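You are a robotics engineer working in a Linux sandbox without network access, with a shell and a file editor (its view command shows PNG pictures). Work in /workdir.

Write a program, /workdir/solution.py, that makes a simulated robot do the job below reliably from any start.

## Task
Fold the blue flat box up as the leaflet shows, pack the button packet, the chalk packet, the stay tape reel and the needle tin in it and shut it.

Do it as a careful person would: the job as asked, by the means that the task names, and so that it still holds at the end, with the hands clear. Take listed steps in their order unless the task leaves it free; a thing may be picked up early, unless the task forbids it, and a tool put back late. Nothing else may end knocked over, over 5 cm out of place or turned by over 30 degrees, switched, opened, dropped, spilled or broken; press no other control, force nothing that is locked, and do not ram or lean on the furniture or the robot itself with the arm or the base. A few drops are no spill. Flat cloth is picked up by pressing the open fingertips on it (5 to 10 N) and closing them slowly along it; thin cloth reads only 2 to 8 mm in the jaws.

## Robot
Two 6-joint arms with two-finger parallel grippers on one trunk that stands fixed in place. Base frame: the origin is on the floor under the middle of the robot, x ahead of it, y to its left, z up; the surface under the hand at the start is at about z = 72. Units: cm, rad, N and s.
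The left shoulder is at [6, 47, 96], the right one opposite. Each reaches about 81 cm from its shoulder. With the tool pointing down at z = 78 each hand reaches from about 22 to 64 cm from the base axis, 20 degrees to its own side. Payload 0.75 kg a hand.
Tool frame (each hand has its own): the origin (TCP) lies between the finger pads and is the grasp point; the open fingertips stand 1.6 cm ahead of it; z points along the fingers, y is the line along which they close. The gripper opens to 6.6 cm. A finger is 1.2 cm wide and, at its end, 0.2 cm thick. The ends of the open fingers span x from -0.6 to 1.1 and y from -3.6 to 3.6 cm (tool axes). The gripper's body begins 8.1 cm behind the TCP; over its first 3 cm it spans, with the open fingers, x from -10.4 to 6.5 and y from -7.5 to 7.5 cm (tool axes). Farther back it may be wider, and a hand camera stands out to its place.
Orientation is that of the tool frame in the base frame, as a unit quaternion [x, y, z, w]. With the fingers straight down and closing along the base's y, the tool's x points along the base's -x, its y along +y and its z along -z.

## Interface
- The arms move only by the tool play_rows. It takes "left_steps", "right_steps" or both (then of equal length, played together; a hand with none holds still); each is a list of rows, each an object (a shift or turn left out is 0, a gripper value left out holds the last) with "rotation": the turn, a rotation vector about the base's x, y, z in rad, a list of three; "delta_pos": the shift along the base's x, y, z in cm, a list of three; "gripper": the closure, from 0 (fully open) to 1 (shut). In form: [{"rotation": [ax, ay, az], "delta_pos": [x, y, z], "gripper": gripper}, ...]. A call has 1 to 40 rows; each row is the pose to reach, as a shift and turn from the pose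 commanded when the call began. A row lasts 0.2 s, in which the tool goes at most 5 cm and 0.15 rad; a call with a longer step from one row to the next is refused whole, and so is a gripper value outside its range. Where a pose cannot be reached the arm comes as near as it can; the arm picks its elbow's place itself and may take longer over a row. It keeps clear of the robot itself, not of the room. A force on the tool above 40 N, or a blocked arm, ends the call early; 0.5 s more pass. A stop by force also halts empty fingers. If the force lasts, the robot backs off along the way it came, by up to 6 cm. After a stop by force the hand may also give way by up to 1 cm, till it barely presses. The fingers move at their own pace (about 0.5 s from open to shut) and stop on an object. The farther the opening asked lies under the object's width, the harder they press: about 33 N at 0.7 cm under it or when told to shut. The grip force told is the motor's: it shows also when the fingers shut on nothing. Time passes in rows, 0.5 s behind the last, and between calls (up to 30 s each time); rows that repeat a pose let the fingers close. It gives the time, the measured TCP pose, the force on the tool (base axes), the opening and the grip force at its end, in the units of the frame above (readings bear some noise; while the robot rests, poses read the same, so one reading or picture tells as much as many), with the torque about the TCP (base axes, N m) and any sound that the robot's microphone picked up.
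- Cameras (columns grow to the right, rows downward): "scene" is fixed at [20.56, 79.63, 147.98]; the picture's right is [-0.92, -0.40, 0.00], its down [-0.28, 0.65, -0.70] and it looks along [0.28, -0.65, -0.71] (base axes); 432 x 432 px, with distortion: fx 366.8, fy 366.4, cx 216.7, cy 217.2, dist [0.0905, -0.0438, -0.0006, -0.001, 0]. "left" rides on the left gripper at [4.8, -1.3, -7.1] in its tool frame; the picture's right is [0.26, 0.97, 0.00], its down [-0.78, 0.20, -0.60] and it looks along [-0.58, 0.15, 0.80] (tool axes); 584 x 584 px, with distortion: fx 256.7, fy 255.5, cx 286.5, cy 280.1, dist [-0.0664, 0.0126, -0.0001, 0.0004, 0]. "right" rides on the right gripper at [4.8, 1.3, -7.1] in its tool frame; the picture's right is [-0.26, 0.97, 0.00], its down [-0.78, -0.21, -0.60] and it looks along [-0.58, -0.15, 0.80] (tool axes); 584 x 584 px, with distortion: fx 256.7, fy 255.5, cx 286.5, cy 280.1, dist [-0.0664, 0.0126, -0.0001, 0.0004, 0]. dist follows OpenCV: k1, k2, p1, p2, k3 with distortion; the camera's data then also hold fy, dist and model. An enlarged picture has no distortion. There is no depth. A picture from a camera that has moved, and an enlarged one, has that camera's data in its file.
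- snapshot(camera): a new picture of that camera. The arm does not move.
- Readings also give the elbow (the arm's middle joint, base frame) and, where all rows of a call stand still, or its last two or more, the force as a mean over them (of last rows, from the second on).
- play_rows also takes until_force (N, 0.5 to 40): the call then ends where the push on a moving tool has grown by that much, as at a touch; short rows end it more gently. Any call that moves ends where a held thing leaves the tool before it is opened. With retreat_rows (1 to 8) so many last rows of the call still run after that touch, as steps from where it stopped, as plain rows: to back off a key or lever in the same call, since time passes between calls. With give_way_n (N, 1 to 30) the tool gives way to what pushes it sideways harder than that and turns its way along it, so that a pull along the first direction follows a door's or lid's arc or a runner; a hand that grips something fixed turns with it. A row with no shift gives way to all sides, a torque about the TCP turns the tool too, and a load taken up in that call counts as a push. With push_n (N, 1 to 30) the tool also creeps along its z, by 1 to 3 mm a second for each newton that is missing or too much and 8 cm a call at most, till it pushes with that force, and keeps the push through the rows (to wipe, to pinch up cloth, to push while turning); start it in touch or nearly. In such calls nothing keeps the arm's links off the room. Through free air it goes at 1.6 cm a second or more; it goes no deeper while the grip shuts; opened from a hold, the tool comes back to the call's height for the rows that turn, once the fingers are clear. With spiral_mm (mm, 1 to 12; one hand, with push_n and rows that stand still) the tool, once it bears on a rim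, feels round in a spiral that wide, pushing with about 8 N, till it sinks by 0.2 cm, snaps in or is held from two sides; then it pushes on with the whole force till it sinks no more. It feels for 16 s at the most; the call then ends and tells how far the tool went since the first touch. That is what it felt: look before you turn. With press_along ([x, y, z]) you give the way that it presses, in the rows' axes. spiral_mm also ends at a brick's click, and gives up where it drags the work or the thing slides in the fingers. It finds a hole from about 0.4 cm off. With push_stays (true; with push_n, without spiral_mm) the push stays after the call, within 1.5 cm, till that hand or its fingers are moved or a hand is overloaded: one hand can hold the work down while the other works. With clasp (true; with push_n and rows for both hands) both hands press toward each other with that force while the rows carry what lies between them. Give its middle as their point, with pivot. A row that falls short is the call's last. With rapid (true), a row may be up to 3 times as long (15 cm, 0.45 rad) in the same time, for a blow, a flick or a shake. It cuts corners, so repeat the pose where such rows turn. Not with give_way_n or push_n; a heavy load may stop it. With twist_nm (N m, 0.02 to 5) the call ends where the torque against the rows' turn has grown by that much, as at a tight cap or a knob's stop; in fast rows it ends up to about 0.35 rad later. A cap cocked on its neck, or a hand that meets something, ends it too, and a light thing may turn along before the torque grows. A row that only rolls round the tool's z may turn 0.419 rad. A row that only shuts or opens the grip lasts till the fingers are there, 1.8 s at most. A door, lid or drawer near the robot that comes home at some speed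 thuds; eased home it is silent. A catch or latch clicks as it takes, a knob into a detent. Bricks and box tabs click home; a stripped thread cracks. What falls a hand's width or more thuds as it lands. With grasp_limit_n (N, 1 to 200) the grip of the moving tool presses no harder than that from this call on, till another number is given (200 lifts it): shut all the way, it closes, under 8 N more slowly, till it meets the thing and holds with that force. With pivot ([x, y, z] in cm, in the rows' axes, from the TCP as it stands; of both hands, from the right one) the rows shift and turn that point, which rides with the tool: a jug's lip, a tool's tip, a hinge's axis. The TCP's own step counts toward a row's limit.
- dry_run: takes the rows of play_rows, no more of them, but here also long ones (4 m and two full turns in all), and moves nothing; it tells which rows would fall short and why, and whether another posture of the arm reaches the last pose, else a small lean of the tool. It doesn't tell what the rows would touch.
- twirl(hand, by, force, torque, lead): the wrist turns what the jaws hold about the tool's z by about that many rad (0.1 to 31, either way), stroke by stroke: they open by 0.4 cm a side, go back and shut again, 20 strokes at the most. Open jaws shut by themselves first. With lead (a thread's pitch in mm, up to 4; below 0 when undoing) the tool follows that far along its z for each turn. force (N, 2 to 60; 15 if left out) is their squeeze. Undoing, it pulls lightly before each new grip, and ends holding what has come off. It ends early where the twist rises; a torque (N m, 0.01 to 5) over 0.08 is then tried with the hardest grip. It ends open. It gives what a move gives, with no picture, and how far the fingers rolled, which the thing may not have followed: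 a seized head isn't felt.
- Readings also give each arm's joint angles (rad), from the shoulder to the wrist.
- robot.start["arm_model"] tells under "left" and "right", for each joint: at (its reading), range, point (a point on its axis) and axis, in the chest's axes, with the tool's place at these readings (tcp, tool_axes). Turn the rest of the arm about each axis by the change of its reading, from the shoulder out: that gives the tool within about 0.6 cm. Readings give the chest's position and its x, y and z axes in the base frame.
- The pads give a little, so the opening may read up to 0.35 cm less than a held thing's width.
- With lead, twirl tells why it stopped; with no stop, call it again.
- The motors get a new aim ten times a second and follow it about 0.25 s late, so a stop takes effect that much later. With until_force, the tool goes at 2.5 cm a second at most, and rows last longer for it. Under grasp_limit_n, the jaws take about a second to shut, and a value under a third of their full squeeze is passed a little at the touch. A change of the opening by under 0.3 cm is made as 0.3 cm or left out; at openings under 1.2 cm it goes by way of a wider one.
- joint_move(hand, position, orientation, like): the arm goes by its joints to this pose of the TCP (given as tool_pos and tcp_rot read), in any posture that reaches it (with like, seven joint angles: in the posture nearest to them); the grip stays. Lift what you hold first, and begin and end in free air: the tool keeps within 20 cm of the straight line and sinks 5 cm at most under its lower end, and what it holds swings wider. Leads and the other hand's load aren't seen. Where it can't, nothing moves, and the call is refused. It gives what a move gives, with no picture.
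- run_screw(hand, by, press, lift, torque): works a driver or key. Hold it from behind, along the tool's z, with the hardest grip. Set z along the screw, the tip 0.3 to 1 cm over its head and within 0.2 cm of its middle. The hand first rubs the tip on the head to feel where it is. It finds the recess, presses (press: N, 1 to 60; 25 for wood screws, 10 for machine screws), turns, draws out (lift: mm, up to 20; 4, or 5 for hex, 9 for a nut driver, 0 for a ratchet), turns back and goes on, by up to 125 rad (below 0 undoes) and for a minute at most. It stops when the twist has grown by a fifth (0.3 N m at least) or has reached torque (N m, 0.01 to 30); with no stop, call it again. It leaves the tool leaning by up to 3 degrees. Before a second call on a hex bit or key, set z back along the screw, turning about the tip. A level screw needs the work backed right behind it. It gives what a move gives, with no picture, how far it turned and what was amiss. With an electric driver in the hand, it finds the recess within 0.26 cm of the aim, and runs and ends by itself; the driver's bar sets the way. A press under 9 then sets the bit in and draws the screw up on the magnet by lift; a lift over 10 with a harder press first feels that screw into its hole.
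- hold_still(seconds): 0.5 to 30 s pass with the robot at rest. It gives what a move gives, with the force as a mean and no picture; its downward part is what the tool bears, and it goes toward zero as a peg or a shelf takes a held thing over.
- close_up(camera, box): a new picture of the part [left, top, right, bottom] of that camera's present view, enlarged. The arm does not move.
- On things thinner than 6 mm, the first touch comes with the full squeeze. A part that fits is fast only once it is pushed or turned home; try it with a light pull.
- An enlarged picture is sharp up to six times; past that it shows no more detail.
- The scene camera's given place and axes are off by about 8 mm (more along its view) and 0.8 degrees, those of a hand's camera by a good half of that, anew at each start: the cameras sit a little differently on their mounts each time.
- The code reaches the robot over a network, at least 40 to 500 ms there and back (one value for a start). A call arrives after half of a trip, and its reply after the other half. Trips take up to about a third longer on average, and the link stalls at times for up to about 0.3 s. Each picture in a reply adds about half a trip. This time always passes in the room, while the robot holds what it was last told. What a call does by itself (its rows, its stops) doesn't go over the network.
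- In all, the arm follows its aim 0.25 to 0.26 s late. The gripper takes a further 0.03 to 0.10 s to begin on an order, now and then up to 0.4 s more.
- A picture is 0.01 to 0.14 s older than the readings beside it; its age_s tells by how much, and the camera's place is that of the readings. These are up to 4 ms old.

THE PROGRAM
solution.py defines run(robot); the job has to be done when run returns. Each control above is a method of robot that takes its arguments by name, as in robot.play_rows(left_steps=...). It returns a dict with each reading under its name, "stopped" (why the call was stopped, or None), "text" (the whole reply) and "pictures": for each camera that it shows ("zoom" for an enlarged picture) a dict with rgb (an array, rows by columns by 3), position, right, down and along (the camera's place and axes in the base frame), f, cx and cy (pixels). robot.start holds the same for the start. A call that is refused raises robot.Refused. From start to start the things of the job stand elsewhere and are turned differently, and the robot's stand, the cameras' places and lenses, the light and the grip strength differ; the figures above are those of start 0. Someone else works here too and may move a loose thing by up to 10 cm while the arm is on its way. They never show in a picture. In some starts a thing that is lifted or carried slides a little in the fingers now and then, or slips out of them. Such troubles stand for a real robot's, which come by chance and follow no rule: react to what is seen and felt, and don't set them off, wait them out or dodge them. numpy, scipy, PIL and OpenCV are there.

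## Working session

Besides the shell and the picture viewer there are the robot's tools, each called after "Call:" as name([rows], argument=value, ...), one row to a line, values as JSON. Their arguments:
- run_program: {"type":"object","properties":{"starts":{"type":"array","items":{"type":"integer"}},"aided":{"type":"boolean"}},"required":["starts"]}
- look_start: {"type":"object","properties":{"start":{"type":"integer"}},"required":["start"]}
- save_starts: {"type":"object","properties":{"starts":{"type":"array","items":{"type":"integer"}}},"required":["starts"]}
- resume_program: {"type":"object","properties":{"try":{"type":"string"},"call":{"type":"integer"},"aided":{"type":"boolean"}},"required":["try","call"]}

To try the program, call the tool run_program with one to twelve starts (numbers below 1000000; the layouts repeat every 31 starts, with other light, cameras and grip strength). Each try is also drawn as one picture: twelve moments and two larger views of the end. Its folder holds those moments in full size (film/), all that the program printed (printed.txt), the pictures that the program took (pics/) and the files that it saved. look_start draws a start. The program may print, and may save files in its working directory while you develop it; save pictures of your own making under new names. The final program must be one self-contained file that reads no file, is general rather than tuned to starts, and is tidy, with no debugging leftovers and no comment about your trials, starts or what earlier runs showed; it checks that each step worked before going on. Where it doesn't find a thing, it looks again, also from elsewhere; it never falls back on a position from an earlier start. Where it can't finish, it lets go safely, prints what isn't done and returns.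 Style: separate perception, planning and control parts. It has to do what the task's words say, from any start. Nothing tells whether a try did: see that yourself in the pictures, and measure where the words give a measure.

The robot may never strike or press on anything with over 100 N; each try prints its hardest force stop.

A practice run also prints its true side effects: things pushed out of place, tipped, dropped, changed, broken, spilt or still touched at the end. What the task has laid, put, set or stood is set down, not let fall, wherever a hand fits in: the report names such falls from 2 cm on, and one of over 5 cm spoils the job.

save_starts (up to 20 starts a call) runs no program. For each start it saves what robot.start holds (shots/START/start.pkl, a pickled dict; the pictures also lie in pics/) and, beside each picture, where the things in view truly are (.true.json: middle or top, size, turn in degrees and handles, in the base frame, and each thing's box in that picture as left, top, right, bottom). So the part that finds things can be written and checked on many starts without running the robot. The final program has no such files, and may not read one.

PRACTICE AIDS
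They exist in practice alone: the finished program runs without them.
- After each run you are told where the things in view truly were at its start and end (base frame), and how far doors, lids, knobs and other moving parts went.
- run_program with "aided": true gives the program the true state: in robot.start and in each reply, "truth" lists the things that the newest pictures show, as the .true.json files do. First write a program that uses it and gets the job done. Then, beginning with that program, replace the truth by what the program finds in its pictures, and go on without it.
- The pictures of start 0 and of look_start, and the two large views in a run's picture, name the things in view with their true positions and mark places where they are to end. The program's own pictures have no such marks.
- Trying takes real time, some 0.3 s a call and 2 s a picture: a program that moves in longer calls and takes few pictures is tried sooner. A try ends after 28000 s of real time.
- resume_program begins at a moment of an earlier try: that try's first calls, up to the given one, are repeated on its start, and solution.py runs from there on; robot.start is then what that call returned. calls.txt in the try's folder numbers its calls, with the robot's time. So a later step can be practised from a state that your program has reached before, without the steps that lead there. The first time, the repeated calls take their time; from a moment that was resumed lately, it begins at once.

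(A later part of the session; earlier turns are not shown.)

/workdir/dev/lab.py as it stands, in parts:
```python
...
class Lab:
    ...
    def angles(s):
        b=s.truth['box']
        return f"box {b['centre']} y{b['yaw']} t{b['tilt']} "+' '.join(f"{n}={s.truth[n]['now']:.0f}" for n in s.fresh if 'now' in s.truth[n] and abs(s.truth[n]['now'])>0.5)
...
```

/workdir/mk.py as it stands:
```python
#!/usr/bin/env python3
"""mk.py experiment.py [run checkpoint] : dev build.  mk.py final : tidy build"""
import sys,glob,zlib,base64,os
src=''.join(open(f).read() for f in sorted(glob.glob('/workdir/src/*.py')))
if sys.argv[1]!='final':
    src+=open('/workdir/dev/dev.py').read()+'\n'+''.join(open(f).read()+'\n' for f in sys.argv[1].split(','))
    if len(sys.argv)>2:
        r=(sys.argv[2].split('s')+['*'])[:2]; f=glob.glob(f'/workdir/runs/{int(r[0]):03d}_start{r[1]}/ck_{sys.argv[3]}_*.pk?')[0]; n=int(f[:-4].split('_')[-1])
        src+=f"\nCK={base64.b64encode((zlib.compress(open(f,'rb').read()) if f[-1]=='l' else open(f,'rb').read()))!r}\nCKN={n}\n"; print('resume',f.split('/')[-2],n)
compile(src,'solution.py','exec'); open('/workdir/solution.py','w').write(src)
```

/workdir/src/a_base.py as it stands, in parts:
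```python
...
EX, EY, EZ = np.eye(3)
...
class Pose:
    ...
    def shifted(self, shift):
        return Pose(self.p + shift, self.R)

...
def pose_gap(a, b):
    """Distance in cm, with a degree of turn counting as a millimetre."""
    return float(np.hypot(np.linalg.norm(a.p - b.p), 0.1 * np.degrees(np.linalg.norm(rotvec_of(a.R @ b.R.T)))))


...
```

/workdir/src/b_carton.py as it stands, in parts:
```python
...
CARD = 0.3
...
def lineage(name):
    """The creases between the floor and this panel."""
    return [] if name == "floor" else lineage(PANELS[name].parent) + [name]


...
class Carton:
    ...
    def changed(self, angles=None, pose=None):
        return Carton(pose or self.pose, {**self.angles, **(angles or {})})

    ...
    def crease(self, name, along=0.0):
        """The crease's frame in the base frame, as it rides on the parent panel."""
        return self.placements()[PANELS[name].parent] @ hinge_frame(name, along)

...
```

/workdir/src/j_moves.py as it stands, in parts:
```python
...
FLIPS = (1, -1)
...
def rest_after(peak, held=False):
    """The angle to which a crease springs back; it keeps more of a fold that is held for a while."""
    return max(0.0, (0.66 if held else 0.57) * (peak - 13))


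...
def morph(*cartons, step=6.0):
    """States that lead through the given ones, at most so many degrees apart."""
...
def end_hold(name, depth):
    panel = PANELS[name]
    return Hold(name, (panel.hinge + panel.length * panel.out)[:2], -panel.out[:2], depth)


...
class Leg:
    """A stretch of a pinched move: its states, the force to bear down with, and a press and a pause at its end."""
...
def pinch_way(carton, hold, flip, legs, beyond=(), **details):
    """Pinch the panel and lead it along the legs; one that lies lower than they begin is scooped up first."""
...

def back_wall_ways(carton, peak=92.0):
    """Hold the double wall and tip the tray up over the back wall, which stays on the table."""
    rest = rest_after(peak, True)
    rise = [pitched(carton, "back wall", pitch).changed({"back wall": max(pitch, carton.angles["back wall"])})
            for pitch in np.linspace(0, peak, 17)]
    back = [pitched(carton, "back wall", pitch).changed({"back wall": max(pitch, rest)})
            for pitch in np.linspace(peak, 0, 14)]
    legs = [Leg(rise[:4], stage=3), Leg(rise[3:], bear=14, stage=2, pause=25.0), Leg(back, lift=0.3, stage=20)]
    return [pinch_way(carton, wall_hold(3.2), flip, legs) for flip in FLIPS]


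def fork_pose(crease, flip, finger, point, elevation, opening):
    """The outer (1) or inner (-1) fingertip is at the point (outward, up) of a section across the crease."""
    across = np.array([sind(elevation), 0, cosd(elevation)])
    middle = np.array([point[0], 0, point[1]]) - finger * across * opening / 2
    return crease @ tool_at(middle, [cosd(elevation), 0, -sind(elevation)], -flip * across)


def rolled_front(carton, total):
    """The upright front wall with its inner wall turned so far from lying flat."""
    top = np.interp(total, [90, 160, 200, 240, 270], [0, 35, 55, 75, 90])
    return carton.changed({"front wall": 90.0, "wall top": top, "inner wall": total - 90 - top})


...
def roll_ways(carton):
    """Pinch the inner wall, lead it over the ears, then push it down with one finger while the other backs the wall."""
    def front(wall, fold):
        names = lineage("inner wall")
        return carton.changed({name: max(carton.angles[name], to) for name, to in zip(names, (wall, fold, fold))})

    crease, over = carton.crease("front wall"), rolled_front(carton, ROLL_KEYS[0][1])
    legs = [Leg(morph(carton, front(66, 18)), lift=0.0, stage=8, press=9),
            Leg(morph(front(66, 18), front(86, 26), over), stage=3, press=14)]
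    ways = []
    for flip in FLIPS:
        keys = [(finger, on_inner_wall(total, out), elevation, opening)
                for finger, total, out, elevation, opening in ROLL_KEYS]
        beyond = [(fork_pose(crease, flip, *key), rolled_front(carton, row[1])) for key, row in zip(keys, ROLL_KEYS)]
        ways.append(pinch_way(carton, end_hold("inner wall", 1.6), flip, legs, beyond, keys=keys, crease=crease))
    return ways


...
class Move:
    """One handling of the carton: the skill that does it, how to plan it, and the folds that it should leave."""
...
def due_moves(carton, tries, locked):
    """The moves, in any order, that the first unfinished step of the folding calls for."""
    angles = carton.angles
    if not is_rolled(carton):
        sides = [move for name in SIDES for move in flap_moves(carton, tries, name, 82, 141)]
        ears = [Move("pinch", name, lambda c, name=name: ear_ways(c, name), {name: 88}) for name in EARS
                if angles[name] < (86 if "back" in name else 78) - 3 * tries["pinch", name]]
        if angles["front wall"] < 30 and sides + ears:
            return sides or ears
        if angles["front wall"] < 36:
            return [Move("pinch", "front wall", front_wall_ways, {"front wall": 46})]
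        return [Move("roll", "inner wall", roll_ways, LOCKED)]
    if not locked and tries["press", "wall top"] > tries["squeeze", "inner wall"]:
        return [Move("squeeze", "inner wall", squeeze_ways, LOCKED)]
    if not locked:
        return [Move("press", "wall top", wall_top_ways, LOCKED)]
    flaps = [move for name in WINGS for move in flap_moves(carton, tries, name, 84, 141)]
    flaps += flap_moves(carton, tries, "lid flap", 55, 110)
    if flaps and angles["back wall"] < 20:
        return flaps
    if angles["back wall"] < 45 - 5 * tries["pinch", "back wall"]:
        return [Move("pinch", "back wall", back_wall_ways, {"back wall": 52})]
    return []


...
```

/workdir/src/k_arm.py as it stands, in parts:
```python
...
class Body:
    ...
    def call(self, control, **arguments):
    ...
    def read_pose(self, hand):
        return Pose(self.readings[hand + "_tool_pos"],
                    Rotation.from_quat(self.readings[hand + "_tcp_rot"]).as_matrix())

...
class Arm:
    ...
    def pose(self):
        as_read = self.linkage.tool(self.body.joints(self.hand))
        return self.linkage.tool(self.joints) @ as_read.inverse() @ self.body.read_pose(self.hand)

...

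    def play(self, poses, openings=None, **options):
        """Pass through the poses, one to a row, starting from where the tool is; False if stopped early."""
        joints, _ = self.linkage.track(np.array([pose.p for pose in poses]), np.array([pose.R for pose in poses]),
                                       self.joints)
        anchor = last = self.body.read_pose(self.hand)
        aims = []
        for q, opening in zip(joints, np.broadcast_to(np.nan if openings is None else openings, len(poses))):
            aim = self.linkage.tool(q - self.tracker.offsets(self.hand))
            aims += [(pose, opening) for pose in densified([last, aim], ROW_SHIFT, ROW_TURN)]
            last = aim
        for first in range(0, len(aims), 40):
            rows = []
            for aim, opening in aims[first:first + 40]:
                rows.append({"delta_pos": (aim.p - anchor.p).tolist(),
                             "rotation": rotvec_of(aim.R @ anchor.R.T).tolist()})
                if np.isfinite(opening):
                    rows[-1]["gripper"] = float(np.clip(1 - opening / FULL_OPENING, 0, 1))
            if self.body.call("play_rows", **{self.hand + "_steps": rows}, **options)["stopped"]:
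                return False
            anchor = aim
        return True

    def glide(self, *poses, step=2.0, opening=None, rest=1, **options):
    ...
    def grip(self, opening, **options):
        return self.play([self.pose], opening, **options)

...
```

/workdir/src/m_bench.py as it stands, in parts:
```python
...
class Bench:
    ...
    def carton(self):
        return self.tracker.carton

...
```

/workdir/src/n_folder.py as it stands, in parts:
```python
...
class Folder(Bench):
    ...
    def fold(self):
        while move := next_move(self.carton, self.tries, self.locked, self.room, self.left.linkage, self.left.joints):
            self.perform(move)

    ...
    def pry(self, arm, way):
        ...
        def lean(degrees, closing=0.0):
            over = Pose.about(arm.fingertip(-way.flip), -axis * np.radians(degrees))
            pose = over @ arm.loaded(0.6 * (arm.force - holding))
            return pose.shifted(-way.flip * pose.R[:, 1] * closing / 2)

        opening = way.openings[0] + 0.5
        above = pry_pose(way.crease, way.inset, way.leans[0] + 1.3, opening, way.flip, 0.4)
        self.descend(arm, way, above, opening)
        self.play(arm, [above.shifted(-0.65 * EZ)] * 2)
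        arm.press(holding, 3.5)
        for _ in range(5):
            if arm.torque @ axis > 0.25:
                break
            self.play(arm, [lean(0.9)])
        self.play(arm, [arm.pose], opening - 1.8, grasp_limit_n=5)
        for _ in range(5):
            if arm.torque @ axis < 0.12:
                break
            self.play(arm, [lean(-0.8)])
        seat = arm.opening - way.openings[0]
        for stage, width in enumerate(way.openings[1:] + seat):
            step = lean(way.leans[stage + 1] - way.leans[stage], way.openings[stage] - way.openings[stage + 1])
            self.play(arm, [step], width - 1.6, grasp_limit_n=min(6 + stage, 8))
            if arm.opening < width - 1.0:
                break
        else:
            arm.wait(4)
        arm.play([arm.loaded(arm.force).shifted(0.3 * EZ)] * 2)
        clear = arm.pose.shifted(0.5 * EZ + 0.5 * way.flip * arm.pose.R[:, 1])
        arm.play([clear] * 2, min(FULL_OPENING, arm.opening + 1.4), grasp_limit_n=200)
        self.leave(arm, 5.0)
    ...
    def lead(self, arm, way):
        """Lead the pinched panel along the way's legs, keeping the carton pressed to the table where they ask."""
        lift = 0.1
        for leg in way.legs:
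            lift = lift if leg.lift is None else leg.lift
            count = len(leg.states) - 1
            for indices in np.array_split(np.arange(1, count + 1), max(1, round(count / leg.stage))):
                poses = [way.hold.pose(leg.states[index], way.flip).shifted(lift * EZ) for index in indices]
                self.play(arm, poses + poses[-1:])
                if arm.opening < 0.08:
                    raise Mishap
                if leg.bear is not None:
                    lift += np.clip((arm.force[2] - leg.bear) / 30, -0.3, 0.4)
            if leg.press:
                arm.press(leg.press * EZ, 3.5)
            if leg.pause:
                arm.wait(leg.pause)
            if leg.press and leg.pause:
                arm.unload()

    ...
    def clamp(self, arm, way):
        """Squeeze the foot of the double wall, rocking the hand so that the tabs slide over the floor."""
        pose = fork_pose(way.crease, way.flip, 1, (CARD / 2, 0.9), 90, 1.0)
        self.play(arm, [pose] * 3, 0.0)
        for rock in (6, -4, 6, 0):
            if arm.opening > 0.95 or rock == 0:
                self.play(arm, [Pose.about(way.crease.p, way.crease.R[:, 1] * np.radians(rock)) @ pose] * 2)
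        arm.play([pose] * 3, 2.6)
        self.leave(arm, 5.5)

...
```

```bash
cd /workdir && cat src/f_search.py src/g_table.py src/h_reach.py src/i_sites.py; cat sheet.py tmp/t.py; ls dev runs | tail -90
```

```text
# ---------------------------------------------------------------- perception: finding the carton

CELL = 0.5
GRID_X, GRID_Y = np.meshgrid(np.arange(-10, 100, CELL), np.arange(-70, 90, CELL))
GRID_ORIGIN = np.array([GRID_X[0, 0], GRID_Y[0, 0]])


def seen_from_above(picture, camera, image, height=TABLE_Z, outside=0.0):
    """A map of the picture laid out on the level grid at this height."""
    points = np.stack([GRID_X, GRID_Y, np.full_like(GRID_X, height)], -1)
    pixels = picture.project(points, camera)
    sight = points - camera.p
    pixels[sight @ camera.R[:, 2] < 0.45 * np.linalg.norm(sight, axis=-1)] = -9
    return sample(image, pixels, outside)


def shape_matches(votes, outlines, yaws):
    """For each yaw: the best mean vote that the outlines cover, the yaw, and where they then lie."""
    half, matches = int(np.linalg.norm(np.vstack(outlines)[:, :2], axis=1).max() / CELL) + 2, []
    padded = np.pad(np.float32(votes), half)
    for yaw in yaws:
        shape = np.zeros((2 * half + 1, 2 * half + 1), np.float32)
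        for outline in outlines:
            corners = outline[:, :2] @ turn_deg(EZ, yaw)[:2, :2].T
            cv2.fillConvexPoly(shape, np.int32((corners / CELL + half) * 16), 1.0, shift=4)
        _, score, _, cell = cv2.minMaxLoc(cv2.matchTemplate(padded, shape, cv2.TM_CCORR))
        matches.append((score / shape.sum(), yaw, np.array(cell) * CELL + GRID_ORIGIN))
    return sorted(matches, key=lambda match: -match[0])


def blank_guesses(tracker, pictures):
    """The two likeliest poses of the flat blank, end for end; none if too little of it shows."""
    votes = np.mean([seen_from_above(picture, tracker.camera(picture)[0], (2 * picture.card - 1) * (1 - picture.hidden))
                     for picture in pictures], 0)
    matches = shape_matches(votes, [panel.outline for panel in PANELS.values()], np.arange(-180, 180, 4.0))
    other = next(match for match in matches if abs(wrap_deg(match[1] - matches[0][1])) > 120)
    return [Carton.on_table(*place, yaw) for score, yaw, place in (matches[0], other) if score > 0.15]


def rim_share(tracker, pictures, fold=None):
    hits, total = tracker.agreement(pictures, fold=fold)
    return hits / max(total, 8 if fold else 60)


def fit_blank(tracker, pictures):
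    """Set the tracker, calibration and all, by pictures of the flat blank; gives the share of the rim found."""
    trials = []
    for guess in blank_guesses(tracker, pictures):
        trials.append(copy.copy(tracker))
        trials[-1].carton = guess
        trials[-1].fit(pictures, (40, 40, 30, 30, 20, 20, 14, 10, 7, 5, 3, 3))
    tracker.adopt(max(trials, key=lambda trial: rim_share(trial, pictures), default=tracker))
    return rim_share(tracker, pictures)


class Silhouettes:
    """Scores how well a carton's outline covers the blue in some pictures."""

    SHRINK = 3

    def __init__(self, tracker, pictures):
        self.views = [(picture, tracker.camera(picture)[0], cv2.resize(
            (2 * picture.card - 1) * (1 - picture.hidden), None, fx=1 / self.SHRINK, fy=1 / self.SHRINK,
            interpolation=cv2.INTER_AREA)) for picture in pictures]

    def score(self, carton):
        outlines = [np.linspace(c, np.roll(c, -1, 0), 3, endpoint=False, axis=1).reshape(-1, 3)
                    for c in carton.corners().values()]
        points, cuts = np.vstack(outlines), np.cumsum([len(outline) for outline in outlines])[:-1]
        total = 0.0
        for picture, camera, votes in self.views:
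            pixels = np.clip((picture.project(points, camera) + 0.5) / self.SHRINK - 0.5, -1e3, 1e3)
            shape = np.zeros(votes.shape, np.uint8)
            for outline in np.split(np.int32(pixels * 16), cuts):
                cv2.fillPoly(shape, [outline], 1, shift=4)
            total += votes[shape > 0].sum()
        return total

    def climb(self, carton, folds, steps=(4.0, 2.0, 1.0, 0.5, 0.25)):
        """The best cover near this carton, by shifting it, turning it and bending the named folds."""
        def varied(base, kind, amount):
            if kind in FOLDS:
                return base.changed({kind: base.angles[kind] + 6 * amount})
            shift, yaw = {"x": (EX, 0), "y": (EY, 0), "yaw": (0 * EX, 3)}[kind]
            return base.changed(pose=Pose(base.pose.p + amount * shift, turn_deg(EZ, yaw * amount) @ base.pose.R))

        best = self.score(carton)
        for step in steps:
            for _ in range(8):
                before = best
                for kind in ["x", "y", "yaw"] + (list(folds) if step <= 2.0 else []):
                    for trial in (varied(carton, kind, step), varied(carton, kind, -step)):
                        score = self.score(trial)
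                        if score > best + 3:
                            best, carton = score, trial
                            break
                if best == before:
                    break
        return carton


def scan_fold(tracker, pictures, carton, name, span):
    """The carton with one fold set to where its edges show best."""
    def merit(angle):
        hits, total = tracker.agreement(pictures, carton.changed({name: angle}), name)
        return (hits - 0.35 * total) - 4 * ((angle - tracker.carton.angles[name]) / span) ** 2

    angles = tracker.carton.angles[name] + np.arange(-span, span + 1, 3.0)
    return carton.changed({name: max(angles[(angles > -25) & (angles < 185)], key=merit)})


def follow_carton(prior, pictures):
    """A copy of the tracker that is brought up to date with new pictures."""
    loose = [name for name in FOLDS if prior.doubt(name) > 4]
    rough, tracker = copy.copy(prior), copy.copy(prior)
    rough.fit(pictures, (10, 7, 5, 3), Silhouettes(prior, pictures).climb(prior.carton, loose))
    guess = rough.carton
    for name in loose:
        guess = scan_fold(prior, pictures, guess, name, min(3 * prior.doubt(name), 100))
    tracker.fit(pictures, (6, 5, 4, 3, 3), guess)
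    return tracker


def is_convincing(tracker, pictures, folds):
    """Whether most of the rim lies on edges, also that of each of these folds."""
    shown = [name for name in folds if tracker.agreement(pictures, fold=name)[1] > 8]
    return rim_share(tracker, pictures) > 0.55 and all(rim_share(tracker, pictures, name) > 0.45 for name in shown)


# ---------------------------------------------------------------- perception: the free table

def tints(rgb):
    """Colour without brightness: green against red, and yellow against blue."""
    red, green, blue = np.log(np.moveaxis(np.float32(rgb), -1, 0) + 8)
    return np.stack([green - red, (red + green) / 2 - blue], -1)


def covered_cells(outlines):
    mask = np.zeros(GRID_X.shape, np.uint8)
    for outline in outlines:
        cv2.fillConvexPoly(mask, cv2.convexHull(np.int32((outline[:, :2] - GRID_ORIGIN) / CELL * 16)), 1, shift=4)
    return mask


def bare_table(tracker, pictures):
    """The grid cells at which some picture shows the green that the table has round the carton."""
    under = covered_cells(tracker.carton.corners().values())
    around = cv2.dilate(under, disc(14)) > cv2.dilate(under, disc(3))
    bare = np.zeros(GRID_X.shape, bool)
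    for picture in pictures:
        tint = seen_from_above(picture, tracker.camera(picture)[0], tints(picture.smooth))
        greenish = around & (tint[..., 0] > 0.12)
        if greenish.sum() > 100:
            table = np.median(tint[greenish], 0)
            along, across = tint @ unit(table), tint @ unit([-table[1], table[0]])
            bare |= (along > 0.35 * np.linalg.norm(table)) & (np.abs(across) < 0.6 * along)
    return cv2.morphologyEx(cv2.morphologyEx(np.uint8(bare), cv2.MORPH_CLOSE, disc(1)), cv2.MORPH_OPEN, disc(3))


BOARD_SIDE, BOARD_Z = 17.0, TABLE_Z + 0.8


def rectangle(length, width):
    return np.array([(1, -1, 0), (1, 1, 0), (-1, 1, 0), (-1, -1, 0)]) * [length / 2, width / 2, 0]


def find_board(tracker, pictures, bare):
    """The pose of the wooden board, a square of warm colour with bare table round it; None if there is none."""
    warm = seen = 0.0
    for picture in pictures:
        camera, tint = tracker.camera(picture)[0], tints(picture.smooth)
        wood = (tint[..., 0] < 0.0) & (tint[..., 1] > 0.2)
        warm += seen_from_above(picture, camera, np.float32(wood * (1 - picture.hidden)), BOARD_Z)
        seen += seen_from_above(picture, camera, np.float32(1 - picture.hidden), BOARD_Z)
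    enclosed = cv2.morphologyEx(bare, cv2.MORPH_CLOSE, disc(28))
    votes = warm / (seen + 0.5) * enclosed - 0.5 * bare
    score, yaw, place = shape_matches(votes, [rectangle(BOARD_SIDE, BOARD_SIDE)], np.arange(0, 90, 4.0))[0]
    return Pose([*place, BOARD_Z], turn_deg(EZ, yaw)) if score > 0.2 else None


# ---------------------------------------------------------------- planning: what an arm can do, and where

PLATFORM_FRONT, PLATFORM_HEIGHT = 17.5, 12.0
HAND_POINTS = np.array([[x, y, z] for x in (-3, 3) for y in (-7.5, 7.5) for z in (-8.1, -11)]
                       + [[-10.4, y, z] for y in (-2.3, 2.3) for z in (-8.1, -12)] + [[6.5, 0, -7]]
                       + [[x, y, -20] for x in (-4, 4) for y in (-4, 4)])


def stacked(poses):
    return np.array([pose.p for pose in poses]), np.array([pose.R for pose in poses])


def tool_at(tip, z, y):
    """The tool pose with the middle between the fingertips at this point."""
    R = axes_from(z, y)
    return Pose(tip - R @ [TIP_X, 0, TIP_Z], R)


def map_values(grid, points):
    cells = np.int32((points[..., :2] - GRID_ORIGIN) / CELL + 0.5)
    return grid[np.clip(cells[..., 1], 0, len(grid) - 1), np.clip(cells[..., 0], 0, grid.shape[1] - 1)]


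class Room:
    """What the hands and the carton have to keep clear of."""

    UNKNOWN_HEIGHT = 10.0

    def __init__(self):
        self.edge, self.far = PLATFORM_FRONT, 62.0
        self.free = np.zeros(GRID_X.shape, np.uint8)
        self.space = np.zeros(GRID_X.shape, np.float32)
        self.heights = np.zeros(GRID_X.shape, np.float32)

    def learn(self, bare, carton):
        """Take in the bare table: its near edge, the leaflet's foot, and where things may stand."""
        under = cv2.dilate(covered_cells(carton.corners().values()), disc(3))
        labels = cv2.connectedComponents(bare | under | self.free)[1]
        self.free = np.uint8(labels == np.median(labels[under > 0]))
        rows = (bare & self.free)[np.abs(GRID_Y[:, 0] - 20) < 35] > 0
        self.edge = float(np.percentile(GRID_X[0, rows[rows.any(1)].argmax(1)], 20))
        self.free[GRID_X < self.edge + 2] = 1
        blocked = (self.free == 0) & (GRID_X > 55) & (np.abs(GRID_Y - 25) < 15)
        self.far = float(GRID_X[blocked].min(initial=75.0))
        self.space = cv2.distanceTransform(self.free, cv2.DIST_L2, 5) * CELL
        self.heights = np.float32(self.space < 1.0) * self.UNKNOWN_HEIGHT

    def lower(self, outline, height):
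        """Note that nothing within this outline stands higher."""
        cells = covered_cells([outline]) > 0
        self.heights[cells] = np.minimum(self.heights[cells], height)

    def clearance(self, p, R):
        """For tool poses, the least room left round the hand's body, in cm."""
        points = p[..., None, :] + np.einsum("...ij,nj->...ni", R, HAND_POINTS)
        x, y, z = np.moveaxis(points - TABLE_Z * EZ, -1, 0)
        gaps = [z + 1.5 - map_values(self.heights, points), np.maximum(x - PLATFORM_FRONT, z - PLATFORM_HEIGHT),
                np.maximum(self.far - x + 0.25 * z, -15 - y)]
        return np.min(gaps, (0, -1))

    def berth(self, points):
        """For sets of the carton's points, the least room left round them, in cm."""
        return np.minimum(map_values(self.space, points), points[..., 0] - PLATFORM_FRONT).min(-1)


def path_merit(linkage, room, p, R):
    """For paths (second last axis of p): the joints along the better wrist posture, and an ease from 1 down.

    Below 0 the path is out of reach, runs into a joint's limit or the room, or spins the wrist too fast.
    """
    first = linkage.solve(p[..., 0, :], R[..., 0, :, :])[0]
    clear = room.clearance(p, R).min(-1) / 3.0
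    options = []
    for start in (first, linkage.flipped(first)):
        q, spare = linkage.track(p, R, start)
        jerk = np.abs(np.diff(q, axis=-2, prepend=q[..., :1, :])).max((-1, -2))
        terms = [clear, (spare.min(-1) - 1.0) / 7.0, (linkage.slack(q).min(-1) - 0.08) / 0.4, (0.75 - jerk) / 0.5]
        options.append((q, np.minimum(np.min(terms, 0), 1.0) - 0.03 * np.abs(q[..., 3]).mean(-1)))
    (q0, ease0), (q1, ease1) = options
    return np.where((ease0 >= ease1)[..., None, None], q0, q1), np.maximum(ease0, ease1)


def view_poses(mount, target, distance, slopes):
    """Tool poses from which the hand camera has the target just above the fingertips."""
    sight_in_tool = unit(mount.R @ [0, -0.22, 1])
    poses = []
    for slope in slopes:
        for bearing in np.arange(0, 360, 45 if slope < 80 else 120):
            sight = -np.array([cosd(slope) * cosd(bearing), cosd(slope) * sind(bearing), sind(slope)])
            for roll in np.arange(0, 360, 45):
                R = axes_from(sight, [cosd(roll), sind(roll), 0]) @ axes_from(sight_in_tool, EY).T
                if R[2, 2] < -0.55:
                    poses.append(Pose(target - distance * sight - R @ mount.p, R))
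    return poses


def reachable_views(linkage, room, poses, floor):
    """Those of the poses that are easy to reach and keep the fingers above this height, with their joints."""
    p, R = stacked(poses)
    q, ease = path_merit(linkage, room, p[:, None], R[:, None])
    good = np.flatnonzero((ease > 0.3) & (p[:, 2] > floor) & (np.abs(q[:, 0, 3]) < 1.9))
    return [poses[i] for i in good], q[good, 0]


def calibration_postures(linkage, room, mount, target, start, count):
    """Postures that show the target and differ from each other as much as may be, in a handy order."""
    _, options = reachable_views(linkage, room, view_poses(mount, target, 28, (50, 70)), TABLE_Z + 12)
    options = options[np.abs(options[:, 5]) < 2.4]
    chosen, weights = [start], np.array([2, 2, 2, 1, 2, 0.7])
    for _ in range(min(count, len(options))):
        gaps = np.min([np.linalg.norm((options - q) * weights, axis=1) for q in chosen], 0)
        chosen.append(options[gaps.argmax()])
    return sorted(chosen[1:], key=lambda q: q[3] + 0.3 * q[5])


def telling_view(tracker, room, hand, template, start, folds, taken):
    """The posture from which the hand camera tells most about these folds and the carton's place."""
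    carton, mount = tracker.carton, tracker.mount(hand)
    corners = carton.corners()
    target = np.mean([corners[name].mean(0) for name in ["floor", *folds]], 0)
    poses, options = reachable_views(tracker.linkages[hand], room, view_poses(mount, target, 27, (52, 68)),
                                     ceiling(carton))
    if not poses:
        return None
    nearby = np.argsort(np.abs(options - start).sum(1))[:32]
    placed, merits = carton.placements(), []
    for index in nearby:
        camera = poses[index] @ mount
        chosen, points, _, _ = visible_rim(carton, camera.p)
        pixels = template.project(points, camera)
        seen = template.in_view(pixels, 10) & (sample(template.fingers, pixels[None], 1.0)[0] < 0.1)
        merit = np.log(seen.sum() + 5.0) - 0.12 * np.abs(options[index] - start).sum()
        for name in folds:
            swing = np.cross(placed[name].R @ PANELS[name].axis, points - placed[name](PANELS[name].hinge))
            motion = np.linalg.norm(template.project(points + 0.02 * swing, camera) - pixels, axis=1)
            merit += 0.5 * np.log((motion ** 2)[seen & RIM_MOVED_BY[chosen, FOLDS.index(name)]].sum() + 1) / len(folds)
        merits.append(merit - sum(3 * np.exp(-np.linalg.norm(camera.p - eye) / 12) for eye in taken))
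    return options[nearby[np.argmax(merits)]]


# ---------------------------------------------------------------- planning: ways to move, and sites for the carton

HAND_BOXES = np.array([[(-3.0, -7.5, -11.0), (3.0, 7.5, -8.1)], [(-10.4, -2.3, -12.0), (0.0, 2.3, -8.1)],
                       [(3.5, -3.0, -9.0), (6.5, 3.0, -6.0)], [(-4.0, -4.0, -22.0), (4.0, 4.0, -11.0)]])


def rim_points(carton, every=3):
    placed = list(carton.placements().values())
    R, p = np.array([pose.R for pose in placed]), np.array([pose.p for pose in placed])
    return np.einsum("nij,nj->ni", R[RIM_PANEL[::every]], RIM_POINT[::every]) + p[RIM_PANEL[::every]]


def hand_gap(pose, points):
    """How near the hand's body comes to any of the points."""
    local = pose.inverse()(points)[:, None]
    return np.maximum(HAND_BOXES[:, 0] - local, local - HAND_BOXES[:, 1]).max(-1).min()


def ceiling(carton):
    """The height at which the fingers pass over the carton and the small things on the table."""
    return max(TABLE_Z + 9, rim_points(carton)[:, 2].max() + 4.5)


class Way:
    """One way to make a move: the tool's poses, led in from above, and the carton's state at each."""

    def __init__(self, poses, states, lead=5.0, cost=0.0, **details):
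        self.poses, self.states, self.cost = poses, states, cost
        self.hover = poses[0].shifted(-lead * poses[0].R[:, 2])
        self.top = self.hover.shifted(EZ * max(0.0, ceiling(states[0]) - self.hover.p[2]))
        self.__dict__.update(details)

    def fits(self):
        """Whether the hand's body keeps off the carton."""
        pairs = list(zip([self.hover] + self.poses, self.states[:1] + self.states))
        return min(hand_gap(pose, rim_points(state)) for pose, state in pairs[::2] + pairs[-1:]) > 0.2

    def outline(self):
        states = self.states[::max(1, len(self.states) // 5)] + self.states[-1:]
        points = np.vstack([rim_points(state, 5) for state in states])
        return points[np.unique(np.round(points[:, :2] / 2), axis=0, return_index=True)[1]]

    def merit(self, linkage, room, shifts=np.zeros((1, 3)), turns=np.eye(3)[None]):
        """The joints along the way and its ease, for the carton as it lies or moved by each turn and shift."""
        p, R = stacked(densified([self.top, self.top, self.hover, *self.poses], 2.0))
        return path_merit(linkage, room, np.einsum("gij,nj->gni", turns, p) + shifts[:, None], turns[:, None] @ R)


def easiest(ways, linkage, room, start):
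    """Index, first posture and ease of the best of the ways, for an arm in the start posture."""
    rated = [(index, *way.merit(linkage, room)) for index, way in enumerate(ways) if way.fits()]
    if not rated:
        return None, None, -1.0
    index, q, ease = max(rated, key=lambda r: (
        min(r[2][0], 0.6) - ways[r[0]].cost * (r[2][0] > 0.1) - 0.02 * np.abs(r[1][0, 0] - start).sum()))
    return index, q[0, 0], float(ease[0])


def slide(carton, shift, yaw, shares):
    """Turns and shifts (shares along the last axis) that slide the carton by so much, spinning about its middle."""
    middle = rim_points(carton).mean(0)
    turns = spin(2, np.radians(np.multiply.outer(yaw, shares)))
    return turns, middle + np.asarray(shift)[..., None, :] * shares[:, None] - turns @ middle


class Sites:
    """Places on the table that the carton could be slid to, and how well each suits some moves."""

    def __init__(self, carton, room, yaws=np.arange(-240, 241, 8)):
        self.carton, self.room = carton, room
        grid = np.array([(x, y, 0, yaw) for x in range(26, 57, 2) for y in range(0, 52, 2) for yaw in yaws], float)
        self.travels, self.yaws = (grid[:, :3] - rim_points(carton).mean(0)) * [1, 1, 0], grid[:, 3]
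        self.turns, self.shifts = (a[:, 0] for a in slide(carton, self.travels, self.yaws, np.ones(1)))
        self.keep(self.moved(carton.pose.p[None])[:, 0, 0] > room.edge + 4)
        self.keep(room.berth(self.moved(rim_points(carton, 5))) > 1.0)

    def moved(self, points):
        return np.einsum("gij,nj->gni", self.turns, points) + self.shifts[:, None]

    def keep(self, chosen):
        self.travels, self.yaws, self.turns, self.shifts = (
            a[chosen] for a in (self.travels, self.yaws, self.turns, self.shifts))

    def ease(self, ways, linkage, wanted):
        """At each of the wanted sites, the ease of the best of the ways."""
        best = np.where(wanted, 0.0, 1.0)
        for way in filter(Way.fits, ways):
            roomy = np.minimum(self.room.berth(self.moved(way.outline())) / 4,
                               (self.moved(stacked(way.poses)[0])[..., 0].min(1) - self.room.edge - 3) / 4)
            open_ = np.flatnonzero((roomy > best) & (best < 0.6))
            if len(open_):
                ease = way.merit(linkage, self.room, self.shifts[open_], self.turns[open_])[1] - way.cost
                best[open_] = np.maximum(best[open_], np.minimum(ease, roomy[open_]))
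        return best * wanted

    def access(self, tools, linkage):
        """For each site, the ease of sliding the carton there with the hand in the best of these poses."""
        turns, shifts = slide(self.carton, self.travels, self.yaws, np.linspace(0, 1, 16))
        points = rim_points(self.carton, 7)
        berths = self.room.berth(np.einsum("gsij,nj->gsni", turns, points) + shifts[:, :, None])
        eases = [path_merit(linkage, self.room, turns @ tool.p + shifts, turns @ tool.R)[1] for tool in tools]
        return np.where(berths.min(1) >= np.minimum(0.5, berths[:, 0] - 0.3), np.max(eases, 0), -1.0)

    def distances(self, travel=(0, 0, 0), yaw=0.0):
        return np.linalg.norm(self.travels - travel, axis=1) + 0.25 * np.abs(self.yaws - yaw)

    def pose(self, index):
        return Pose(self.shifts[index], self.turns[index]) @ self.carton.pose
#!/usr/bin/env python3
"""sheet.py [run-substring] [pattern...] : contact sheet of the pictures of the last (or given) run -> tmp/s.png"""
import sys,glob,os,argparse
from PIL import Image,ImageDraw
ap=argparse.ArgumentParser(); ap.add_argument('-r',default=''); ap.add_argument('-c',type=int,default=3); ap.add_argument('-s',type=int,default=440); ap.add_argument('-o',default='tmp/s.png'); ap.add_argument('-g',type=float,default=1.0); ap.add_argument('-q',action='store_true'); ap.add_argument('pat',nargs='*')
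a=ap.parse_args()
d=sorted([x for x in glob.glob('/workdir/runs/*') if a.r in os.path.basename(x)],key=lambda x:int(os.path.basename(x).split('_')[0]))[-1]
fs=[f for f in sorted(glob.glob(d+'/pics/*.png')) if not os.path.basename(f).startswith('000')]+sorted(glob.glob(d+'/v_*.png'))+sorted(glob.glob(d+'/v_*.jpg'))
if a.pat: fs=[f for f in fs if any(p in os.path.basename(f) for p in a.pat)]
if not a.q and os.path.exists(d+'/log.txt'): print(open(d+'/log.txt').read())
print(d,len(fs))
if fs:
    n=len(fs); c=min(a.c,n); W=Image.new('RGB',(c*a.s,((n+c-1)//c)*a.s))
    for i,f in enumerate(fs):
        im=Image.open(f).convert('RGB').resize((a.s,a.s),Image.LANCZOS)
        if a.g!=1: im=im.point(lambda v:255*(v/255)**a.g)
        ImageDraw.Draw(im).text((3,3),os.path.basename(f)[:-4],fill=(255,255,0)); W.paste(im,((i%c)*a.s,(i//c)*a.s))
    W.save('/workdir/'+a.o)
import zlib,pickle,glob,sys,types,json,time
exec(''.join(open(f).read() for f in sorted(glob.glob('/workdir/src/*.py'))))
np.set_printoptions(precision=2,suppress=True,linewidth=190)
def bench(run,name):
    r=(str(run).split('s')+['*'])[:2]
    f=glob.glob(f'/workdir/runs/{int(r[0]):03d}_start{r[1]}/ck_{name}_*.pk?')[0]; d=open(f,'rb').read(); d=pickle.loads(d if f[-1]=='l' else zlib.decompress(d)); B=Folder(types.SimpleNamespace(start=d['start']))
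    B.body.readings.update(d['readings']); t=B.tracker; t.errors=d['errors']; t.cov=d['cov']; t.carton=Carton(Pose(*d['carton'][0]),d['carton'][1]); B.room.__dict__.update(d['room']); B.extra=d['extra']; m=d.get('more')
    if m: B.tries=Counter(m['tries']); B.body.clicks=m['clicks']; B.board=Pose(*m['board']) if m['board'] else None
    return B
def shot(s):
    st=pickle.load(open(f'/workdir/shots/{s}/start.pkl','rb')); B=Bench(types.SimpleNamespace(start=st)); T={}
    for f in glob.glob(f'/workdir/shots/{s}/pics/*.true.json'):
        d=json.load(open(f)); d=d if isinstance(d,list) else d.get('things',d)
        for t in d: T[t['name']]=t
    b=T['blue flat box']; B.tracker.carton=Carton.on_table(*b['centre'][:2],b['yaw']); B.T=T
    B.room.learn(bare_table(B.tracker,[B.first['scene']]),B.carton); return B
def survey_pics(run):
    r=(str(run).split('s')+['*'])[:2]
    return [Picture(c,d,j) for c,j,d in pickle.load(open(glob.glob(f'/workdir/runs/{int(r[0]):03d}_start{r[1]}/pics.pkl')[0],'rb'))]
def truth(s):
    T={}
    for f in glob.glob(f'/workdir/shots/{s}/pics/*.true.json'):
        d=json.load(open(f)); d=d if isinstance(d,list) else d.get('things',d)
        for t in d: T[t['name']]=t
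    return T
def topview(a): return np.ascontiguousarray(a[::-1,::-1].swapaxes(0,1)[::1,:])
def layout(s):
    B=shot(s); T=B.T; bd=T.get('trimmings board') or dict(centre=np.mean([T[n]['centre'] for n in('button packet','chalk packet')],0),yaw=T['chalk packet']['yaw']); P=Pose(bd['centre'],turn_deg(EZ,bd['yaw'])); e=B.room.edge
    bare=bare_table(B.tracker,[B.first['scene']])|np.uint8((GRID_X>e)&(GRID_X<max(64,e+43))&(GRID_Y<50)&(GRID_Y>bd['centre'][1]-14))
    bare[covered_cells([P(rectangle(17,17))])>0]=0; B.room=Room(); B.room.learn(bare,B.carton); B.room.lower(P(rectangle(24,24)),3); return B
dev:
common.py
common_old.py
dev.py
e1.py
e2.py
e3.py
e4.py
e5.py
e6.py
kin.py
lab.py
off.py
over.py
x.py
x1.py

runs:
002_start0
003_start0
004_start0
005_start12
006_start1
007_start1
008_start1
009_start1
010_start1
011_start1
012_start17
012_start2
012_start9
013_start19
014_start19
015_start19
016_start19
017_start19
018_start19
019_start19
020_start19
021_start19
022_start19
023_start19
024_start19
025_start17
025_start2
025_start7
026_start7
027_start7
028_start7
029_start7
030_start7
031_start7
032_start19
033_start19
034_start19
035_start19
036_start19
037_start19
038_start19
039_start19
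040_start19
041_start19
042_start19
043_start19
044_start19
045_start19
046_start19
047_start19
048_start19
049_start19
050_start0
050_start10
050_start14
050_start15
050_start3
050_start8
051_start13
051_start15
052_start13
```

```bash
cd /workdir && python3 - <<'E'
import re
def sub(f,a,b,n=1):
    s=open(f).read(); assert s.count(a)>=1,(f,a); open(f,'w').write(s.replace(a,b) if n==0 else s.replace(a,b,n))
sub('src/k_arm.py','''    def play(self, poses, openings=None, **options):
        """Pass through the poses, one to a row, starting from where the tool is; False if stopped early."""
''','''    def play(self, poses, openings=None, holding=False, **options):
        """Pass through the poses, one to a row; False if stopped by a force or, when holding, by a lost grip."""
''')
sub('src/k_arm.py','''        for first in range(0, len(aims), 40):
            rows = []
            for aim, opening in aims[first:first + 40]:
''','''        releases = 0 if holding else 3
        while aims:
            rows = []
            for aim, opening in aims[:40]:
''')
sub('src/k_arm.py','''            if self.body.call("play_rows", **{self.hand + "_steps": rows}, **options)["stopped"]:
                return False
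            anchor = aim
        return True
''','''            stopped = self.body.call("play_rows", **{self.hand + "_steps": rows}, **options)["stopped"]
            if not stopped:
                anchor, aims = aim, aims[40:]
            elif releases and "left the tool" in stopped:
                anchor, releases = self.body.read_pose(self.hand), releases - 1
                aims = aims[np.argmin([pose_gap(anchor, pose) for pose, _ in aims[:40]]):]
            else:
                return False
        return True
''')
sub('src/f_search.py','name) > 0.45 for name','name) > 0.3 for name')
sub('src/j_moves.py','''def back_wall_ways(''','''def wall_top_fold_ways(carton):
    """Pinch the inner wall and the wall top as one, and fold them over against the sloping front wall."""
    wall = max(carton.angles["front wall"], 45.0)
    top = carton.changed({"front wall": 62.0, "wall top": 90.0, "inner wall": 0.0})
    rest = top.changed({"front wall": wall, "wall top": rest_after(85, True)})
    legs = [Leg(morph(carton, top), bear=9, lift=0.0, stage=4, pause=8.0), Leg(morph(top, rest), stage=20)]
    return [pinch_way(carton, end_hold("inner wall", 5.0), flip, legs) for flip in FLIPS]


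def back_wall_ways(''')
sub('src/j_moves.py','[90, 160, 200, 240, 270], [0, 35, 55, 75, 90]','[90, 160, 200, 240, 270], [0, 55, 72, 85, 90]')
sub('src/j_moves.py','''    def front(wall, fold):
        names = lineage("inner wall")
        return carton.changed({name: max(carton.angles[name], to) for name, to in zip(names, (wall, fold, fold))})
''','''    def front(wall):
        return carton.changed({"front wall": max(carton.angles["front wall"], wall)})
''')
sub('src/j_moves.py','''    legs = [Leg(morph(carton, front(66, 18)), lift=0.0, stage=8, press=9),
            Leg(morph(front(66, 18), front(86, 26), over), stage=3, press=14)]''','''    legs = [Leg(morph(carton, front(66)), lift=0.0, stage=8, press=9),
            Leg(morph(front(66), front(86), over), stage=3, press=14)]''')
sub('src/j_moves.py','''        if angles["front wall"] < 30 and sides + ears:
            return sides or ears
        if angles["front wall"] < 36:
            return [Move("pinch", "front wall", front_wall_ways, {"front wall": 46})]
''','''        slope = sum(angles[name] for name in lineage("inner wall"))
        if slope < 30 and sides + ears:
            return sides or ears
        if slope < 36:
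            return [Move("pinch", "front wall", front_wall_ways, {"front wall": 46})]
        if slope < angles["front wall"] + 22:
            return [Move("pinch", "wall top", wall_top_fold_ways, {"wall top": 45})]
''')
sub('src/n_folder.py','''        pose = fork_pose(way.crease, way.flip, 1, (CARD / 2, 0.9), 90, 1.0)
''','''        pose = fork_pose(way.crease, way.flip, 1, (CARD / 2, 0.9), 90, 1.0)
        self.play(arm, [pose.shifted(EZ * (arm.pose.p[2] - pose.p[2]))] * 3, 0.0)
''')
sub('src/n_folder.py','''                self.play(arm, poses + poses[-1:])
                if arm.opening''','''                self.play(arm, poses + poses[-1:], holding=True)
                if arm.opening''')
sub('src/n_folder.py','''        for _ in range(5):
            if arm.torque @ axis < 0.12:
                break
            self.play(arm, [lean(-0.8)])
''','''        for _ in range(7):
            if abs(arm.torque @ axis) < 0.14:
                break
            self.play(arm, [lean(np.clip(-1.3 * arm.torque @ axis, -0.7, 0.4))])
''')
sub('src/n_folder.py','''        for stage, width in enumerate(way.openings[1:] + seat):
''','''        for stage, width in enumerate(way.openings[1:] + seat):
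            holding = 25 * EZ + max(0, 6 - 2 * stage) * way.crease.R[:, 0]
''')
E
cat > dev/x.py <<'E'
def experiment(B):
    global VERB
    def stop(B,m):
        global VERB
        VERB=('FW','WT','IW') if m.name in('wall top','inner wall') else 0
        return B.locked or B.count>21
    STOP[0]=stop
    B.fold()
E
./mk.py dev/x.py 51s13 m14; ls runs/052_start13/pics | wc -l; tail -3 runs/052_start13/log.txt; grep -c . runs/052_start13/calls.txt
```

```text
resume 051_start13 346
14
m14 #347 roll IW e(1, 0.77) MISHAP:play/roll v2:0.70 (31.6,44.0,-166)[0.3,-0.3,-1] FW51 WT9/15 IW150/75 LS86 LFE88 LBE91 RS86 RFE88 RBE89
TROUBLE there is no room to work on the inner wall
end #38 clock 748.6 real 73
384
```

Call:
resume_program(try="051_start13", call=346, aided=true)

```text
start 13: the program ran to its end; ended at 800 s after 65 calls; force stops 1, the hardest at 53 N; side effects: none; picture: runs/053_start13/film.png
truly, at the start (base frame, cm): blue flat box middle [32.7, 22.6, 72.1], turned -115.0 degrees; button packet middle [42.3, -9.8, 73.6], turned 154.0 degrees; blue flat box inside top [32.9, 22.6, 72.3], turned -115.0 degrees; chalk packet middle [30.8, -13.8, 73.6], turned 154.0 degrees; stay tape reel middle [34.6, -6.1, 73.6], turned 154.0 degrees; needle tin middle [38.5, -17.6, 73.6], turned 154.0 degrees; blue flat box back wall middle [41.6, 18.5, 72.1], turned to -0.0 degrees (shut 90.0, open 0.0); blue flat box right side middle [27.8, 12.2, 72.1], turned to 0.0 degrees (shut 90.0, open 0.0); blue flat box right back ear middle [36.6, 8.1, 72.1], turned to 0.0 degrees (shut 90.0, open 0.0); blue flat box left side middle [37.6, 33.0, 72.1], turned to 0.0 degrees (shut 90.0, open 0.0); blue flat box left back ear middle [46.4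, 28.9, 72.1], turned to 0.0 degrees (shut 90.0, open 0.0); blue flat box lid middle [49.9, 14.5, 72.1], turned to 0.0 degrees (shut 90.0, open 0.0); blue flat box front wall middle [23.9, 26.8, 72.1], turned to -0.0 degrees (shut 90.0, open 0.0); trimmings board middle [36.6, -11.8, 72.4], turned 154.0 degrees; blue flat box wall top middle [21.4, 27.9, 72.1], turned to -0.0 degrees (shut 90.0, open 0.0); blue flat box right lid wing middle [45.8, 4.9, 72.1], turned to 0.0 degrees (shut 90.0, open 0.0)
truly, at the end (base frame, cm): blue flat box middle [32.0, 42.8, 72.2], turned -167.0 degrees; button packet middle [42.3, -9.8, 73.6], turned 154.0 degrees; blue flat box inside top [32.0, 42.6, 72.3], turned -167.0 degrees; chalk packet middle [30.8, -13.8, 73.6], turned 154.0 degrees; stay tape reel middle [34.6, -6.1, 73.6], turned 154.0 degrees; needle tin middle [38.5, -17.6, 73.6], turned 154.0 degrees; blue flat box left back ear middle [40.1, 37.5, 74.7], turned to 90.7 degrees (shut 90.0, open 0.0); blue flat box inner wall middle [30.1, 50.7, 77.8], turned to 36.6 degrees (shut 90.0, open 0.0); blue flat box left side middle [41.1, 44.9, 74.5], turned to 84.5 degrees (shut 90.0, open 0.0); blue flat box right back ear middle [27.1, 34.2, 74.7], turned to 87.4 degrees (shut 90.0, open 0.0); blue flat box left front ear middle [36.6, 51.2, 74.8], turned to 88.8 degrees (shut 90.0, open 0.0); blue flat box wall top middle [29.6, 52.6, 76.2], turned to 57.5 degrees (shut 90.0, open 0.0); blue flat box back wall middle [34.2, 33.2, 72.2], turned to 0.1 degrees (shut 90.0, open 0.0); blue flat box right side middle [22.8, 40.6, 74.5], turned to 84.4 degrees (shut 90.0, open 0.0); blue flat box front wall middle [29.9, 51.4, 74.0], turned to 52.4 degrees (shut 90.0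, open 0.0); blue flat box right front ear middle [24.0, 48.2, 74.8], turned to 88.8 degrees (shut 90.0, open 0.0)
truly, parts that move: blue flat box back wall turns from 90 (shut) to 0 (open) degrees: -0 at the start, -0.3 to 1.9 on the way, 0.1 at the end; blue flat box right side turns from 90 (shut) to 0 (open) degrees: 0 at the start, 0 to 91.8 on the way, 84.4 at the end; blue flat box right back ear turns from 90 (shut) to 0 (open) degrees: 0 at the start, 0 to 87.4 on the way, 87.4 at the end; blue flat box left side turns from 90 (shut) to 0 (open) degrees: 0 at the start, 0 to 91.3 on the way, 84.5 at the end; blue flat box left back ear turns from 90 (shut) to 0 (open) degrees: 0 at the start, 0 to 90.7 on the way, 90.7 at the end; blue flat box lid turns from 90 (shut) to 0 (open) degrees: 0 at the start, 0 to 0 on the way, 0 at the end; blue flat box front wall turns from 90 (shut) to 0 (open) degrees: -0 at the start, -0 to 88.7 on the way, 52.4 at the end; blue flat box wall top turns from 90 (shut) to 0 (open) degrees: -0 at the start, -0 to 98 on the way, 57.5 at the end
```

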